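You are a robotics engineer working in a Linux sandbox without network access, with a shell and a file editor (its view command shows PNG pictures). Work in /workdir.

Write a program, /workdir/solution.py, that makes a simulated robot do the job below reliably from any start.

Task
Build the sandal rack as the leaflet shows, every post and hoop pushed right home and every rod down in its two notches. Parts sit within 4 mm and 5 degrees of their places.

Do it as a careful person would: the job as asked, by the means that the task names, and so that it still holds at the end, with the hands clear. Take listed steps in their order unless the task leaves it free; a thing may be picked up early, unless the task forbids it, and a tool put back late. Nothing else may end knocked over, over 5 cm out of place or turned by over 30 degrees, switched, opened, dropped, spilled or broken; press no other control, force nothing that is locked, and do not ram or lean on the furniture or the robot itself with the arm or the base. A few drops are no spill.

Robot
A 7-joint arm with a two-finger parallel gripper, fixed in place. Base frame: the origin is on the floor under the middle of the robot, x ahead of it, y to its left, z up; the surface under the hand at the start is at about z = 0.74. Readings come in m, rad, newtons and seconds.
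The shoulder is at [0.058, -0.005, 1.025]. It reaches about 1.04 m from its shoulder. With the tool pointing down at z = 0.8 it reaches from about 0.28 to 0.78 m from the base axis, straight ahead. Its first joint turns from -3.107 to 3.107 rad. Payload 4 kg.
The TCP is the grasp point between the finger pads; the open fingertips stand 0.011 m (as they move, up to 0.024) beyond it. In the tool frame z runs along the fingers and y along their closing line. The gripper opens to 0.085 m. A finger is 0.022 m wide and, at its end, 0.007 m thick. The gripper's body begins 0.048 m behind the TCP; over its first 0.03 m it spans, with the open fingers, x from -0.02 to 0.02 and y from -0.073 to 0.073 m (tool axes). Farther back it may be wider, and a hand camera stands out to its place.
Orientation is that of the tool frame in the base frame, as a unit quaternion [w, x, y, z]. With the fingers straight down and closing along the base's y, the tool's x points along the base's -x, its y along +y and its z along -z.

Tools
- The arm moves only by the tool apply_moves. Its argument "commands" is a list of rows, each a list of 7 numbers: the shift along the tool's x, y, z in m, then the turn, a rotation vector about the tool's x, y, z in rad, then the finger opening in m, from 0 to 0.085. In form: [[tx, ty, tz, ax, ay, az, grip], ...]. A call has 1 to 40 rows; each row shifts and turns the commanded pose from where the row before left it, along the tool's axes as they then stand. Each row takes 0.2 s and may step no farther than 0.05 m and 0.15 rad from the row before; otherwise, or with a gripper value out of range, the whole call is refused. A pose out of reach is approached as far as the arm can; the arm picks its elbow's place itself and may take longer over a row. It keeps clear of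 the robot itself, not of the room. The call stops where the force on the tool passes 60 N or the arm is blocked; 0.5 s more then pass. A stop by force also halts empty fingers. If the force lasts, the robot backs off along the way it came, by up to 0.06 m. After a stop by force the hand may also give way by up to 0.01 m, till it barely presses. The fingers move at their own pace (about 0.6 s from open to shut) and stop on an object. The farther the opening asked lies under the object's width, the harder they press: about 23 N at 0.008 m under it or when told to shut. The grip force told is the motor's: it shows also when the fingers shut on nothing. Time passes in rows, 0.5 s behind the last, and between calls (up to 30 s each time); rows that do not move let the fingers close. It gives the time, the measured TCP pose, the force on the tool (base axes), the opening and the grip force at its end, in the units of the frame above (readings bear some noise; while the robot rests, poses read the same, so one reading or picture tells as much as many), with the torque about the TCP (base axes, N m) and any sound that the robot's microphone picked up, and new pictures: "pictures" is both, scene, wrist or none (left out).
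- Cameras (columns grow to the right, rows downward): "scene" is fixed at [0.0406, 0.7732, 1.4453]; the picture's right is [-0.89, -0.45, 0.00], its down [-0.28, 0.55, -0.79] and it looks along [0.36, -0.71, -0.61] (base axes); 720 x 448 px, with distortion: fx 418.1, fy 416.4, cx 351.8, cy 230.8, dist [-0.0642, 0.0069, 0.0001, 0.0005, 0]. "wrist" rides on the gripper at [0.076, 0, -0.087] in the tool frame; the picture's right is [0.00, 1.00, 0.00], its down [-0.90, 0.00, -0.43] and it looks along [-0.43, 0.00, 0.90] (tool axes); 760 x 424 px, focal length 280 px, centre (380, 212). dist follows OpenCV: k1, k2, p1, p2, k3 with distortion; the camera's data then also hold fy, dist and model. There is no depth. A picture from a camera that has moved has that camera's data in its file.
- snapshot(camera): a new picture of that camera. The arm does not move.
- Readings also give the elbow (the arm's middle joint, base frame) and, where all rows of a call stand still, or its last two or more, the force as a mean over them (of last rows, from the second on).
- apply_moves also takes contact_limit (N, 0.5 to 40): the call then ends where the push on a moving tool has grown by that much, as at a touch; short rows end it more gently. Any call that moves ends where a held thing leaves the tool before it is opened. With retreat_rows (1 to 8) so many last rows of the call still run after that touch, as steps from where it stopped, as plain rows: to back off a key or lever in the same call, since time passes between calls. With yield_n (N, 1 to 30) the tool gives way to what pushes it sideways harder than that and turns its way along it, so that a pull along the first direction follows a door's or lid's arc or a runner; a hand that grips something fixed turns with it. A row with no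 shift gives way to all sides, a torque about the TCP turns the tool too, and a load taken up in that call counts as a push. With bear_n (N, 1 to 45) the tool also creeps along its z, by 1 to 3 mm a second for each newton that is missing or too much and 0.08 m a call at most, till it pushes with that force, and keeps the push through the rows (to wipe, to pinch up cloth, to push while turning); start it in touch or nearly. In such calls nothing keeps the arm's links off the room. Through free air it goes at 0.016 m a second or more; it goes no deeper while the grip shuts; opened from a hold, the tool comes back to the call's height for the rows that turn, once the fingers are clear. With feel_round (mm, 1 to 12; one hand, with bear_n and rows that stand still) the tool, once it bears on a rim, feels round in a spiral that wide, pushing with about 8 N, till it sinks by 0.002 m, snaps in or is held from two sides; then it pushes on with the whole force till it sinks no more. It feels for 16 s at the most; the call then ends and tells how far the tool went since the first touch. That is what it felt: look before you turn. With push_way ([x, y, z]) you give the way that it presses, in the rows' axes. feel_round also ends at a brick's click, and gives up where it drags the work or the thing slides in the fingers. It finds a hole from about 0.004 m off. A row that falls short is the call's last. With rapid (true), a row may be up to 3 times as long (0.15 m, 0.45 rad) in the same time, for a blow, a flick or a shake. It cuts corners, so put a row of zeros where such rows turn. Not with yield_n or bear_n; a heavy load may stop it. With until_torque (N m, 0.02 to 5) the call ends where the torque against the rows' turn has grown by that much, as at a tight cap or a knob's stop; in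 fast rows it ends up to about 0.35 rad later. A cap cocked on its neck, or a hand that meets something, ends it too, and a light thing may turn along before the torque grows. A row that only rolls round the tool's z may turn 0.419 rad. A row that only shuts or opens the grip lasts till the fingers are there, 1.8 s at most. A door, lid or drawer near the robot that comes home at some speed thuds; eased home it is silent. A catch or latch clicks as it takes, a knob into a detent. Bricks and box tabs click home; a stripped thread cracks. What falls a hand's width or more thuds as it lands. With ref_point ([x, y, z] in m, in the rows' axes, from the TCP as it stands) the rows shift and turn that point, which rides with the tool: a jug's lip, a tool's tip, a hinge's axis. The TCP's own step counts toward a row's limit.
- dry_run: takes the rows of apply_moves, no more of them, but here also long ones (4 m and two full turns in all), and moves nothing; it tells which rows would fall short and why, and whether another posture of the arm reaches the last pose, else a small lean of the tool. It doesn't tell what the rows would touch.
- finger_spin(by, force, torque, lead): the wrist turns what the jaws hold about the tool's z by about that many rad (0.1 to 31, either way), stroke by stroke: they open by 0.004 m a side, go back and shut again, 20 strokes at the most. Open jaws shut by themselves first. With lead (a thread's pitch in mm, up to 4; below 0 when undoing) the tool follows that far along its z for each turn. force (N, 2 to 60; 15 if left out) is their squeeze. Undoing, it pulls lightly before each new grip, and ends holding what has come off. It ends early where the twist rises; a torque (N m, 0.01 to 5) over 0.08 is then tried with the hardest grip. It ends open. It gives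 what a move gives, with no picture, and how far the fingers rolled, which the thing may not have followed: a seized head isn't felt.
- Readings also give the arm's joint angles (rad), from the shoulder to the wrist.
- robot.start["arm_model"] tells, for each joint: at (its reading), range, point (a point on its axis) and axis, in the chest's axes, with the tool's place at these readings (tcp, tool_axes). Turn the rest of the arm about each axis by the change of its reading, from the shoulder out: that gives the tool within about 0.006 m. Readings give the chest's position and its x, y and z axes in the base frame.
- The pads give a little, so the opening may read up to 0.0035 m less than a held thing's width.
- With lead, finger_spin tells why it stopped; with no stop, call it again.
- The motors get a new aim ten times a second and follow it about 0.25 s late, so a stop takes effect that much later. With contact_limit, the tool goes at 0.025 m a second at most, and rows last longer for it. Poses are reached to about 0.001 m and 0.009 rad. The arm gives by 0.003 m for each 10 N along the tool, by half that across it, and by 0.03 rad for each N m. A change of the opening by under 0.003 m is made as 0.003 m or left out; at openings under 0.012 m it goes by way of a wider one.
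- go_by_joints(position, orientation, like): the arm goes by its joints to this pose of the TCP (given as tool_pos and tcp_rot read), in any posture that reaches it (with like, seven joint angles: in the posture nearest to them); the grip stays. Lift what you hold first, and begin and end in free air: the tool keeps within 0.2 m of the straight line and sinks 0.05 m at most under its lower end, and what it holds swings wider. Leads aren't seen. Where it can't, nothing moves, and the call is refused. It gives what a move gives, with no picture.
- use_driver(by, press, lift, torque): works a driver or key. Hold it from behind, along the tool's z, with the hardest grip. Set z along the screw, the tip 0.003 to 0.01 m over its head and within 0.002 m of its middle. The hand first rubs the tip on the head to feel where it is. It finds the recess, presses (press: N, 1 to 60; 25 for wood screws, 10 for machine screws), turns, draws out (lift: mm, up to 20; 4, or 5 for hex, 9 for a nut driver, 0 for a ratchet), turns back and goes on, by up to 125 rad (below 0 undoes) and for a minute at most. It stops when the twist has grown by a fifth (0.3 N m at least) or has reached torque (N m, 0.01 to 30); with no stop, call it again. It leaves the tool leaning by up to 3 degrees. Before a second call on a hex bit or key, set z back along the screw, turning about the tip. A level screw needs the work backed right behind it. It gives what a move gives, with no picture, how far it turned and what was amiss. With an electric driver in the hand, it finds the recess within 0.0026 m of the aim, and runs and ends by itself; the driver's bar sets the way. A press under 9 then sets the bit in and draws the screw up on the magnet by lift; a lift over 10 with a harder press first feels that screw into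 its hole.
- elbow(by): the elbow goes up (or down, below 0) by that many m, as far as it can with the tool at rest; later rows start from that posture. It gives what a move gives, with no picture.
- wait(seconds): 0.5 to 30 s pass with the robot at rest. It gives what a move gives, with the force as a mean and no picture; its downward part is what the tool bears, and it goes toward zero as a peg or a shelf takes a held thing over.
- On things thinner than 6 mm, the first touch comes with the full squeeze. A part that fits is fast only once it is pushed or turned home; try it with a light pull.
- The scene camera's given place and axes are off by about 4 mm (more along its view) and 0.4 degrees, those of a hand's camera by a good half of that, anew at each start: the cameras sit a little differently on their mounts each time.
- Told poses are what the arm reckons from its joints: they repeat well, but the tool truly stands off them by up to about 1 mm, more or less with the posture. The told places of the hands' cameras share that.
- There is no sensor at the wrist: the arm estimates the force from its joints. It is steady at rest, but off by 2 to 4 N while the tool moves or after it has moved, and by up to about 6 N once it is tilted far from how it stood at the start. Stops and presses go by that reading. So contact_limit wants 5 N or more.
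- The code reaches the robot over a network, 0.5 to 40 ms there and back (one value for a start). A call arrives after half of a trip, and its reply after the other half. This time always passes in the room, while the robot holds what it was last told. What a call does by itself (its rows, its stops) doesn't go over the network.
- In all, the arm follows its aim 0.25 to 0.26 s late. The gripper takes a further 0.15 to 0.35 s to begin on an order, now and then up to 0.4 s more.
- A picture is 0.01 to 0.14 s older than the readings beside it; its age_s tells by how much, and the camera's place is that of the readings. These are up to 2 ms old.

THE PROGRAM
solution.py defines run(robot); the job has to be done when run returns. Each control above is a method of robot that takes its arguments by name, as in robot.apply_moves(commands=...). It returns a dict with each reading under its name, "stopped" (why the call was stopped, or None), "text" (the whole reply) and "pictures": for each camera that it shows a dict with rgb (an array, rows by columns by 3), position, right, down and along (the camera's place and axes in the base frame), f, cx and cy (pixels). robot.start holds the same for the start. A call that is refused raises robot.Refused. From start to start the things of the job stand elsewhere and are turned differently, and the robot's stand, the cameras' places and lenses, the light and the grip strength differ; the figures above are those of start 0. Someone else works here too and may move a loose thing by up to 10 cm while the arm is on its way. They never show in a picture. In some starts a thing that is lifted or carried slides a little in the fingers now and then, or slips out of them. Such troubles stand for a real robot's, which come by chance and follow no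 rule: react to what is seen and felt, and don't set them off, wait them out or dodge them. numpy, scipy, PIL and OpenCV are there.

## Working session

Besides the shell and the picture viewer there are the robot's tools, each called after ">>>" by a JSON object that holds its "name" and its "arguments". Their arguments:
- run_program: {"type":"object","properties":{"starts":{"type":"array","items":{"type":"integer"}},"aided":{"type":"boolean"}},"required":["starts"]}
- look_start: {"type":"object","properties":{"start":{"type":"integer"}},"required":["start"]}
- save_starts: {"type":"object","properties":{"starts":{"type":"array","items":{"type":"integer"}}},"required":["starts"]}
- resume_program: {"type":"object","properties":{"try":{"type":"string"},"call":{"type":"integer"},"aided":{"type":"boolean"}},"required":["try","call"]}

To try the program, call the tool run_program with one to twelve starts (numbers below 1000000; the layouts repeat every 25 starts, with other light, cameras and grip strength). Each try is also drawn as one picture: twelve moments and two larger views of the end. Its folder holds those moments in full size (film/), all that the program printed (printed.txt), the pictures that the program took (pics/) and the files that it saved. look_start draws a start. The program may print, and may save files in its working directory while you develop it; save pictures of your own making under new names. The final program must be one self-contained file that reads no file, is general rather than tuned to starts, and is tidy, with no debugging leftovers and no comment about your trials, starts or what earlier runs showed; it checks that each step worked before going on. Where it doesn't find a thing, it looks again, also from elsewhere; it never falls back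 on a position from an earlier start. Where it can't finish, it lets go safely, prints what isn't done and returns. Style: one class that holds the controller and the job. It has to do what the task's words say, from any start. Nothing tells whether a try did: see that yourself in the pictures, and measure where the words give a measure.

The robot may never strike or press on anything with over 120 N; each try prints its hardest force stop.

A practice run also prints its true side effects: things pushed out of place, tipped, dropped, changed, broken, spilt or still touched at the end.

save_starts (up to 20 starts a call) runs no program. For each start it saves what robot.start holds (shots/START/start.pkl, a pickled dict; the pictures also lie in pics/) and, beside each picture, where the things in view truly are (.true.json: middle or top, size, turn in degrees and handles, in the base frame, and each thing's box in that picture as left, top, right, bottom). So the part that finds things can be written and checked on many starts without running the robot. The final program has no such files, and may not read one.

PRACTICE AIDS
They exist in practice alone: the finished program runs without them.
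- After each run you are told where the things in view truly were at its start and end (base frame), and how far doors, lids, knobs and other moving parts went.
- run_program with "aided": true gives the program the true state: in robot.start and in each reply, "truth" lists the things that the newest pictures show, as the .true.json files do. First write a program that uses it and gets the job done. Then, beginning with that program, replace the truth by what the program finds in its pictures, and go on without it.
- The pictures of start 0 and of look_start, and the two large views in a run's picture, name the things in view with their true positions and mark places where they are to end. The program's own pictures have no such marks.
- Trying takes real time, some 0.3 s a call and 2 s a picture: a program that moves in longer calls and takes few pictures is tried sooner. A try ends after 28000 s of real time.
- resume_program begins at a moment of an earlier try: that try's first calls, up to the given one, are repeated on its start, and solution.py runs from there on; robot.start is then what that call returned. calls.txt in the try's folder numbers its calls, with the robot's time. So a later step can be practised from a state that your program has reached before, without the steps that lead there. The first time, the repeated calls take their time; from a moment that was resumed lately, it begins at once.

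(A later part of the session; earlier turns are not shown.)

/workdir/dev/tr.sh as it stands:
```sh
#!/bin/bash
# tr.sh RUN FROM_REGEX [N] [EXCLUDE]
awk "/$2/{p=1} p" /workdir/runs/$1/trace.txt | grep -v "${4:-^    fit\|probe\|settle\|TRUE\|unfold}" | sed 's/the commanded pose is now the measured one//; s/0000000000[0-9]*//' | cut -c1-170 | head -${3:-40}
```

```bash
cd /workdir; dev/tr.sh 019_start7 "SLOT 18" 120 | grep -v "rim" | sed 's/  */ /g; s/peck//; s/False//' | cut -c1-120 | tr '\n' ';' | cut -c1-5200; cd dev; python3 lg.py 019_start7 g172 g174 g176 f212 s=1.3
```

```text
SLOT 18 hoop call 353 view 170 t 1102.0; plan [634.5 400.8 816.5] g 0.5 0.016 cost 2.2 tilt 10 [-0.1 1.1 -0.9]; grip v 176 [0.8, 0.2, 0.6, 12.3, 28.5, 4.0] feet [[2.8, -1.0, 2.8], [2.7, -0.3, -2.0]] 0.71 154;  [0. 0. 0.] [10.5 16.9] ;  [0. 0. 0.] [19.4 19. ] ;  [-1.4 0. 0. ] [19.6 19.2] ;  [-0.7 -1.2 0. ] [19.7 19.2] ; grip v 188 [-1.5, -0.0, 0.9, 8.9, 27.4, 1.5] feet [[0.6, -0.8, 3.0], [0.3, -0.5, -1.6]] 0.7 152;  [ 0.7 -1.2 0. ] [10.7 17. ] ;  [ 1.4 -0. 0. ] [12.8 14. ] ; grip v 198 [-1.0, -0.0, -0.4, 1.7, 50.3, -4.6] feet [[2.7, 0.2, 3.6], [2.0, -0.5, -5.0]] 0.66 132;  [0.7 1.2 0. ] [10.1 18.6] ;  [-0.7 1.2 0. ] [20.6 18.9] ; grip v 202 [0.9, -0.4, -1.8, 14.7, 23.2, -3.7] feet [[2.7, -1.2, -0.2], [2.2, -1.5, -4.1]] 0.72 178; grip v 204 [0.1, 0.2, 2.6, 7.6, -27.2, 2.5] feet [[-2.0, -0.6, 0.4], [-1.5, -0.0, 5.0]] 0.69 150;  [-2.8 0. 0. ] [20.3 17. ] ;  [-2.4 -1.4 0. ] [18.6 18.2] ;  [-1.4 -2.4 0. ] [12.2 13.6] ;  [-0. -2.8 0. ] [13. 13.7] ; grip v 218 [-0.6, 0.1, 0.7, 7.3, 29.2, -0.1] feet [[1.6, -0.4, 2.8], [1.0, -0.3, -2.1]] 0.64 116;  [ 1.4 -2.4 0. ] [11.7 12.2] ; grip v 223 [-0.7, -0.2, -2.6, 1.6, 68.9, -2.2] feet [[4.8, -0.2, 2.3], [2.9, -0.5, -9.2]] 0.61 95;  [ 2.4 -1.4 0. ] [10. 20.7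] ; grip v 226 [-0.4, -0.1, -0.8, 6.8, 62.2, 1.4] feet [[5.0, -0.8, 3.3], [2.5, -0.3, -7.0]] 0.59 83;  [ 2.8 -0. 0. ] [10.9 21.2] ;  [2.4 1.4 0. ] [19. 19.8] ;  [1.4 2.4 0. ] [19.3 20.2] ;  [0. 2.8 0. ] [19.8 19.8] ;  [-1.4 2.4 0. ] [19.9 19.8] ;  [-2.4 1.4 0. ] [19.4 19.5] ;PRINT Setback: a hoop would not go in.;  [0. 0. 0.] [19.6 19.6] ;  [0. 0. 0.] [19.7 19.7] ;  [-1.4 0. 0. ] [19.6 19.6] ;  [-0.7 -1.2 0. ] [19.6 19.5] ;  [ 0.7 -1.2 0. ] [19.6 19.5] ;  [ 1.4 -0. 0. ] [19.3 19.3] ;  [0.7 1.2 0. ] [19.8 19.7] ;  [-0.7 1.2 0. ] [19.8 19.8] ;  [-2.8 0. 0. ] [19.8 19.9] ;  [-2.4 -1.4 0. ] [19.8 19.9] ;  [-1.4 -2.4 0. ] [19.5 19.7] ;  [-0. -2.8 0. ] [19.5 19.7] ;  [ 1.4 -2.4 0. ] [19.5 19.7] ;  [ 2.4 -1.4 0. ] [19.1 19.3] ;  [ 2.8 -0. 0. ] [19.4 19.6] ;  [2.4 1.4 0. ] [19.3 19.4] ;  [1.4 2.4 0. ] [19.8 19.7] ;  [0. 2.8 0. ] [19.8 19.7] ;  [-1.4 2.4 0. ] [19.9 19.8] ;  [-2.4 1.4 0. ] [19.9 19.8] ;PRINT Setback: a hoop would not go in.; find hoop 1 [] views 315;SLOT 18 hoop call 634 view 328 t 1649.5; plan [693.9 402.1 817.9] g 1 0.016 cost 2.5 tilt 17 [-0.2 1. -0.8];PRINT Setback: the fingers did not get round a hoop.; find hoop 1 [] views 331;SLOT 18 hoop call 655 view 344 t 1741.5; plan [694.3 401.2 817. ] g 1.2 0.016 cost 6.4 tilt 16 [0.1 1. 2. ];PRINT Setback: the fingers did not get round a hoop.; find hoop 1 [] views 347;SLOT 18 hoop call 676 view 360 t 1830.5; plan [694.5 401.3 817.2] g 0.9 0.016 cost 10.7 tilt 24 [ 0.4 1.1 -1.3];PRINT Setback: the fingers did not get round a hoop.; find hoop 1 [] views 363;SLOT 18 hoop call 697 view 376 t 1924.5; plan [694.6 401.4 817.1] g 4.1 0.016 cost 14.5 tilt 36 [0.7 1. 1.6];  [0. 0. 0.] [20.1 19.5] ;  [0. 0. 0.] [ 0.1 -0.6] True; inspect [ 0.8 -0.3];SLOT 19 hoop call 726 view 389 t 2019.6;PRINT Setback: no hoop lies where it can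 be taken.; find hoop 1 [[695, 401, 770, 0.85, 1706.0]] views 389;SLOT 19 hoop call 739 view 402 t 2065.9; noplan [[695.0, 401.0, 770.0]];PRINT Setback: no hoop lies where it can be taken.;SLOT 19 hoop call 749 view 410 t 2119.7; noplan [[695.0, 400.0, 770.0]];PRINT Setback: no hoop lies where it can be taken.;SLOT 19 hoop call 760 view 418 t 2151.5; noplan [[695.0, 401.0, 770.0]];PRINT Setback: no hoop lies where it can be taken.;SLOT 19 hoop call 771 view 426 t 2183.0; noplan [[695.0, 401.0, 771.0]];PRINT Setback: no hoop lies where it can be taken.;SLOT 19 hoop call 782 view 434 t 2214.9; noplan [[695.0, 400.0, 771.0]];PRINT Setback: no hoop lies where it can be taken.;SLOT 19 hoop call 793 view 442 t 2245.5; noplan [[695.0, 401.0, 770.0]];PRINT Setback: no hoop lies where it can be taken.;PRINT Not done: a hoop of step 8.;PRINT filled 19 calls 794 views 442 real 2108 cpu 350 po0.2/-0.4 po0.3/-1.3 po0.2/-0.3 po0.2/0.3 ra0.1/-0.3 ra0.1/-0.1 r;
```

View /workdir/pics/a.png

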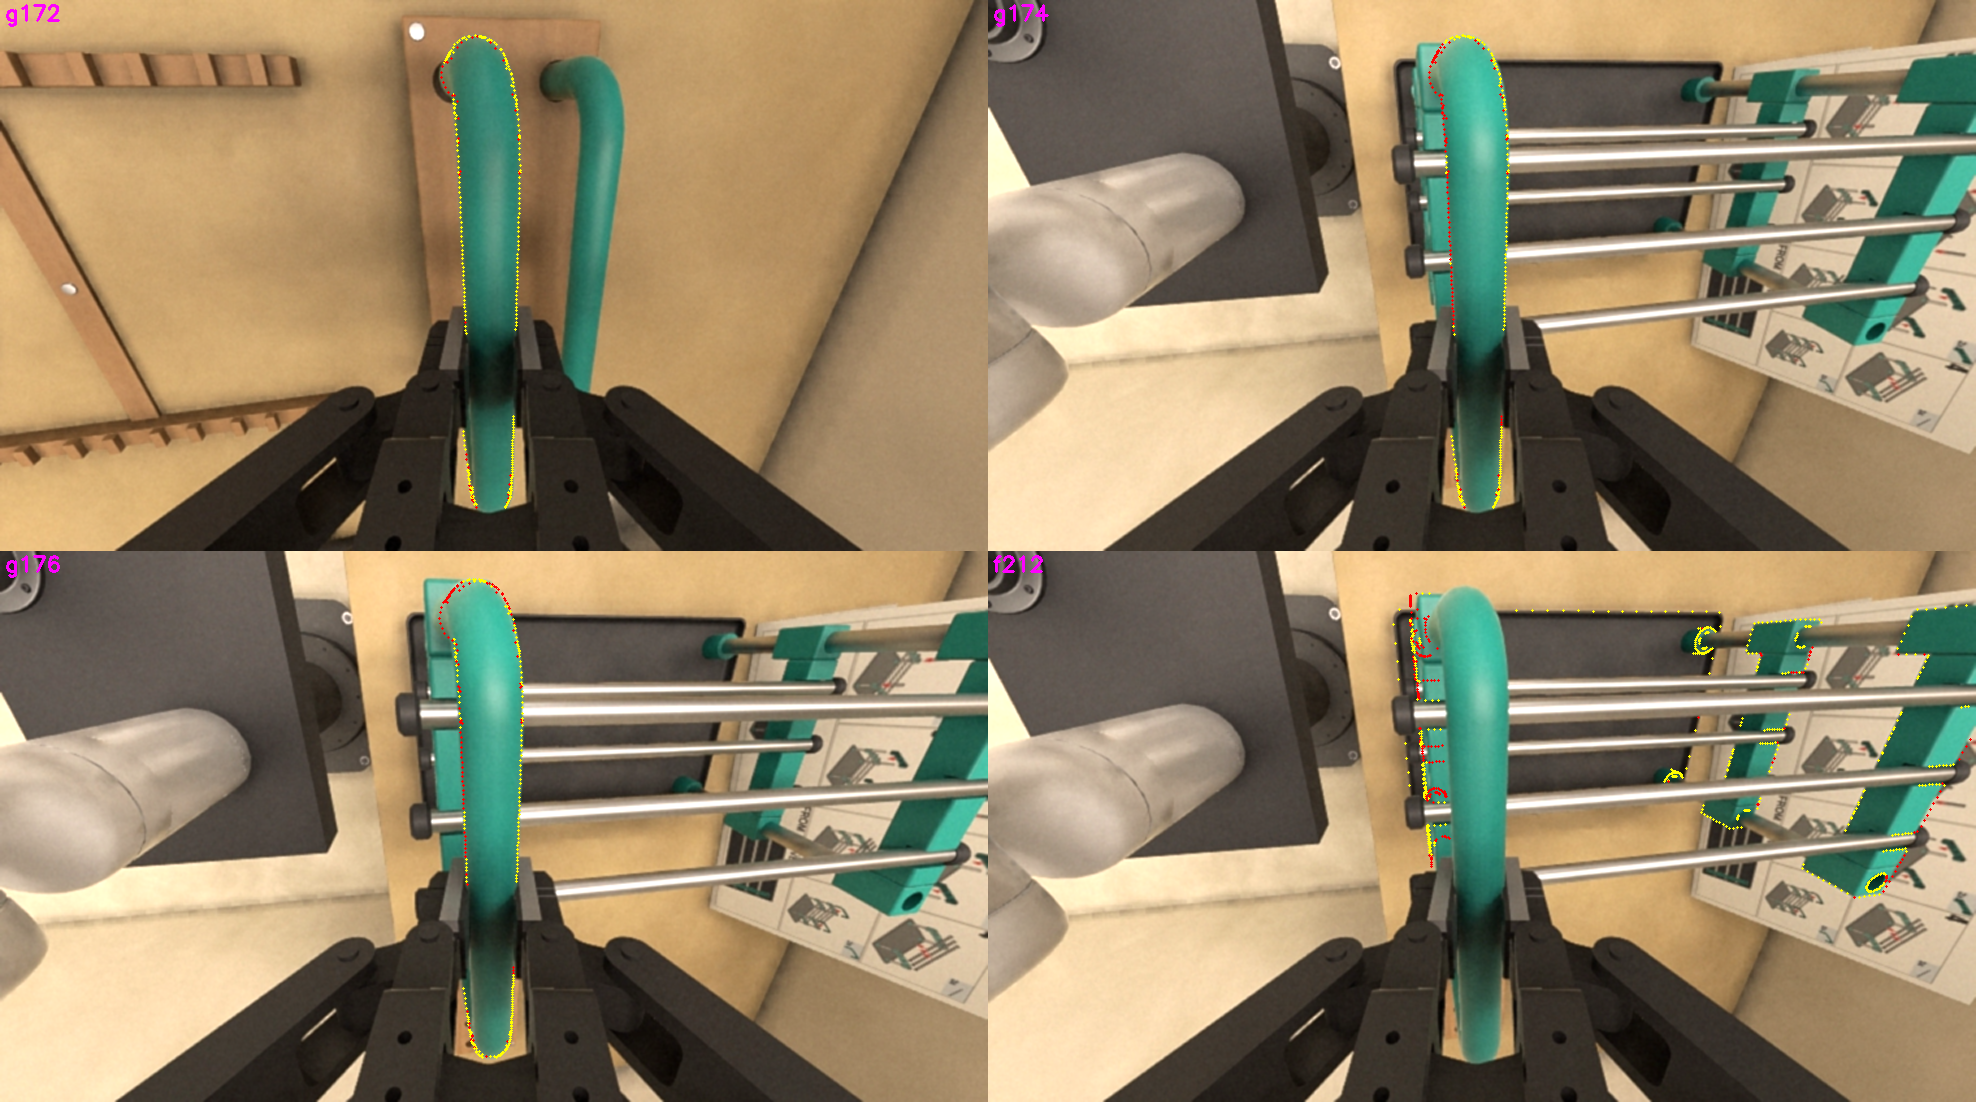

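```bash
cd /workdir; dev/tr.sh 019_start7 "SLOT 18" 400 "TRUE" | grep -B4 "\[12.8 14\|12.2 13.6\|\[13.  13.7\|11.7 12.2" | cut -c1-130; cd dev; python3 lg.py 019_start7 g191 g193 g194 g211 g213 g215 s=1 c=2; grep -h -A26 "SLOT 1[89]" ../runs/019_start{1,4,15,19}/trace.txt | grep "plan\|probe [0-9]* \(5\|12\|35\) \|peck\|inspect" | cut -c1-110
```

```text
    probe 392 6 left [ 0.7  0.1 -0.4] z 1091.6 F [-0.3, -0.3, -0.3]  gap 0.0156
    settle 4 [[0.2, -0.4, -0.1], [-0.6, -0.4, 0.7]]
    probe 397 5 left [0.5 0.1 1.7] z 1083.0 F [-0.2, 0.7, 2.2]  gap 0.0156
    probe 399 12 left [ 0.3  0.1 21.4] z 1082.4 F [0.1, 0.7, 1.4] stop gap 0.0156
  peck [ 1.4 -0.   0. ] [12.8 14. ] False
--
    probe 426 6 left [ 0.3 -0.1  0.4] z 1091.9 F [-1.0, -0.9, 0.4]  gap 0.0156
    settle 1 [[0.1, -0.0, 0.3], [0.3, -0.0, 0.5]]
    probe 428 5 left [0.  0.7 2.4] z 1083.3 F [-0.8, -0.9, 4.3]  gap 0.0156
    probe 430 12 left [ 0.5  0.1 20.9] z 1081.4 F [-0.5, -0.4, 2.2] stop gap 0.0156
  peck [-1.4 -2.4  0. ] [12.2 13.6] False
--
    probe 432 6 left [ 0.7 -0.4 -0.2] z 1091.3 F [-0.1, -0.2, -2.0]  gap 0.0156
    settle 1 [[0.4, -0.3, -0.3], [0.2, -0.3, -0.1]]
    probe 434 5 left [-0.2  0.4  1.8] z 1082.1 F [-0.5, 0.0, 2.4]  gap 0.0156
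    probe 436 12 left [ 0.1 -0.7 21.4] z 1081.9 F [0.1, 0.1, 0.2] stop gap 0.0156
  peck [-0.  -2.8  0. ] [13.  13.7] False
--
    probe 438 6 left [-0.5 -0.3  0.3] z 1092.3 F [-1.2, 0.2, -0.6]  gap 0.0156
    settle 1 [[0.2, -0.3, 0.3], [-0.1, -0.3, 0.3]]
    probe 439 5 left [ 0.7 -0.2  0.5] z 1081.8 F [-1.4, 0.5, 3.8]  gap 0.0156
    probe 441 12 left [ 0.  -0.1 19.9] z 1081.0 F [-0.7, 1.5, 0.3] stop gap 0.0156
  peck [ 1.4 -2.4  0. ] [11.7 12.2] False
    plan [585.1 351.2 816.6] g 0  0.016 cost 1.6 tilt 1 [-0.   1.1 -1. ]
    probe 412 5 left [ 0.1 -0.1  0.3] z 1079.3 F [-0.3, 1.7, 0.4]  gap 0.0157
    probe 414 12 left [ 0.2 -0.5  7.7] z 1067.1 F [0.9, -0.6, 2.4] stop gap 0.0157
  peck [0. 0. 0.] [ 1.  -7.9] True
  inspect [1.3 2.9]
    probe 421 35 left [ 0.9 -0.4 27.5] z 1093.8 F [0.3, 0.4, 3.4] stop gap 0.0
    plan [ 463.2 -222.8 1063.3] g 0  0.016 cost 1.0 tilt 1 [-0.   1.4 -0.4]
    probe 444 5 left [ 0.4 -0.7  0. ] z 1079.0 F [-1.7, 0.8, 1.8]  gap 0.0157
    probe 446 12 left [ 1.2 -0.7  7.9] z 1066.8 F [0.7, 1.7, 12.9]  gap 0.0157
  peck [0. 0. 0.] [-0.2 -3.3] True
  inspect [0.9 0.2]
    plan [635.  351.1 816.1] g 0  0.016 cost 0.7 tilt 0 [-0.   1.3 -1. ]
    probe 460 5 left [ 0.6  0.2 -0.4] z 1079.4 F [0.8, -0.3, 0.7]  gap 0.0157
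    probe 461 12 left [ 0.6 -0.   7.5] z 1067.0 F [0.0, -0.6, 11.1]  gap 0.0157
  peck [0. 0. 0.] [-0.6 -0.3] True
  inspect [1.4 3.3]
    probe 468 35 left [ 1.7  0.4 25.8] z 1093.6 F [-0.1, -0.7, 3.2] stop gap 0.0
    plan [635.1 399.8 816.8] g 0.5  0.016 cost 2.0 tilt 10 [-0.1  1.1 -0.9]
    probe 354 5 left [ 0.2 -0.3 -0.6] z 1079.0 F [0.5, 0.2, 2.4]  gap 0.0156
    probe 356 12 left [ 1.1 -0.8  7.8] z 1067.4 F [0.7, -0.2, 2.4] stop gap 0.0156
  peck [0. 0. 0.] [-0.3 -0.1] True
  inspect [ 0.3 -0.5]
    plan [684.9 399.8 816.9] g 0.7  0.016 cost 1.6 tilt 15 [ 0.1  1.  -1.1]
    probe 374 5 left [-0.   0.1  0. ] z 1082.8 F [-0.4, -0.8, 1.4]  gap 0.0156
    probe 376 12 left [1.1 0.5 8.1] z 1071.0 F [-0.1, -1.9, 1.0] stop gap 0.0156
  peck [0. 0. 0.] [-0.5  0.8] True
  inspect [1.6 0.7]
    plan [635.4 350.3 817.1] g 0.5  0.016 cost 1.8 tilt 10 [-0.1  1.  -0.9]
    probe 354 5 left [-0.2 -0.2 -1.1] z 1079.4 F [1.1, 0.3, 0.3]  gap 0.0156
    probe 356 12 left [ 1.1 -0.2  8.4] z 1067.9 F [1.0, -0.8, 0.6] stop gap 0.0156
  peck [0. 0. 0.] [-0.2  1. ] True
  inspect [ 0.2 -0.3]
    plan [685.4 350.3 817. ] g 0.5  0.016 cost 1.3 tilt 10 [-0.1  1.1 -1. ]
    probe 371 5 left [ 0.  -0.  -0.3] z 1081.9 F [2.1, 0.1, -0.4]  gap 0.0156
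    probe 372 12 left [ 0.4 -0.6  6.2] z 1068.1 F [1.3, -0.1, 10.2]  gap 0.0156
  peck [0. 0. 0.] [ 1.1 -4.1] True
  inspect [1.  1.2]
    plan [584.9 300.6 816.2] g 0  0.016 cost 1.5 tilt 0 [-0.   1.1 -1. ]
    probe 378 5 left [ 0.1 -0.1  0.2] z 1079.5 F [-0.1, -0.8, 2.4]  gap 0.0156
    probe 380 12 left [ 0.4 -0.2  7.6] z 1066.9 F [-0.2, 0.0, 14.6]  gap 0.0156
  peck [0. 0. 0.] [ 0.6 -4.2] True
  inspect [ 1.5 -1.2]
    plan [635.  300.6 816.3] g 0  0.016 cost 0.2 tilt 0 [-0.   1.2 -1.1]
    probe 394 5 left [0.  0.1 0.7] z 1078.9 F [0.7, 0.9, 2.8]  gap 0.0156
    probe 396 12 left [0.9 0.1 7.8] z 1066.8 F [-0.8, -0.9, 2.4] stop gap 0.0156
  peck [0. 0. 0.] [-0.5  0.2] True
  inspect [0.4 0.5]Traceback (most recent call last):
  File "/workdir/dev/lg.py", line 22, in <module>
    if a[0]=='g': b,E=gstate(L,int(a[1:])); im=draw(b,[(b.held,E['after'])],b.view,s,held=True,crop=crop)
                      ~~~~~~^^^^^^^^^^^^^^
  File "/workdir/dev/lg.py", line 12, in gstate
    E=[e for e in L['events'] if e['view']==n][0]; b=blank(); b.mount=E['mount']; b.things=[Record(kind=k,pose=T) for k,T in E['things']]
      ~~~~~~~~~~~~~~~~~~~~~~~~~~~~~~~~~~~~~~~~^^^
IndexError: list index out of range
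```

View /workdir/pics/a.png

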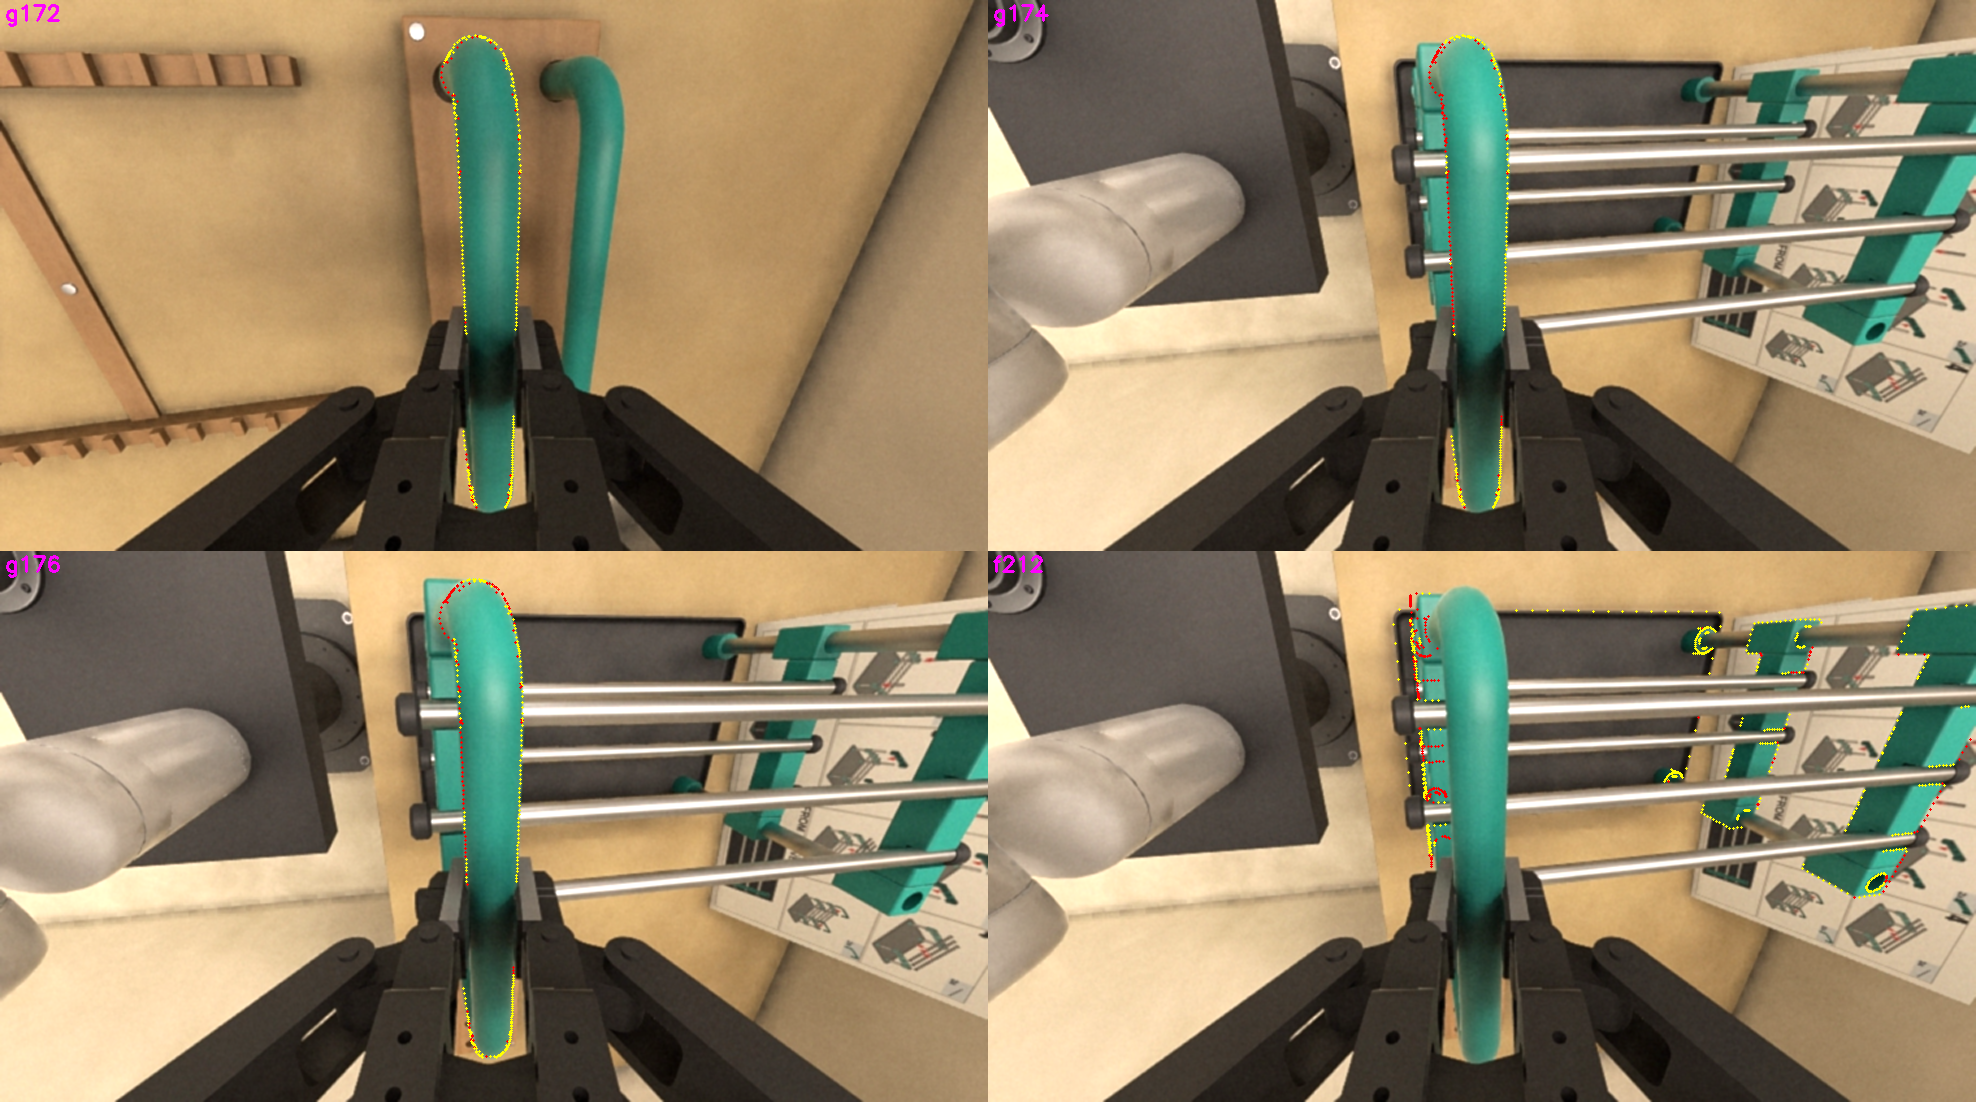

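```bash
cd /workdir; ls; wc -l src/*.py dev/*.py
```

```text
dev
pics
runs
shots
solution.py
src
start0
   318 src/a_head.py
   112 src/b_move.py
   205 src/c_see.py
   214 src/d_find.py
   130 src/e_plan.py
   270 src/f_job.py
     8 src/z_tail.py
    87 dev/base.py
     5 dev/ed.py
   106 dev/hooks.py
    24 dev/lg.py
    12 dev/mont.py
    29 dev/off.py
     9 dev/pk.py
    19 dev/slides.py
    46 dev/survey_collect.py
     5 dev/sv.py
    45 dev/t1.py
    11 dev/t10.py
    11 dev/t11.py
    14 dev/t12.py
    15 dev/t13.py
    27 dev/t14.py
    34 dev/t15.py
    15 dev/t16.py
    12 dev/t17.py
    16 dev/t18.py
    12 dev/t19.py
    23 dev/t2.py
    12 dev/t20.py
    22 dev/t21.py
    10 dev/t22.py
    18 dev/t23.py
    12 dev/t24.py
    21 dev/t25.py
    11 dev/t26.py
    22 dev/t27.py
    17 dev/t28.py
    18 dev/t3.py
    22 dev/t4.py
    22 dev/t5.py
    20 dev/t6.py
    19 dev/t7.py
    11 dev/t8.py
    35 dev/t9.py
    16 dev/top.py
     6 dev/tt.py
    23 dev/v1.py
    27 dev/x_pull.py
  2198 total
```

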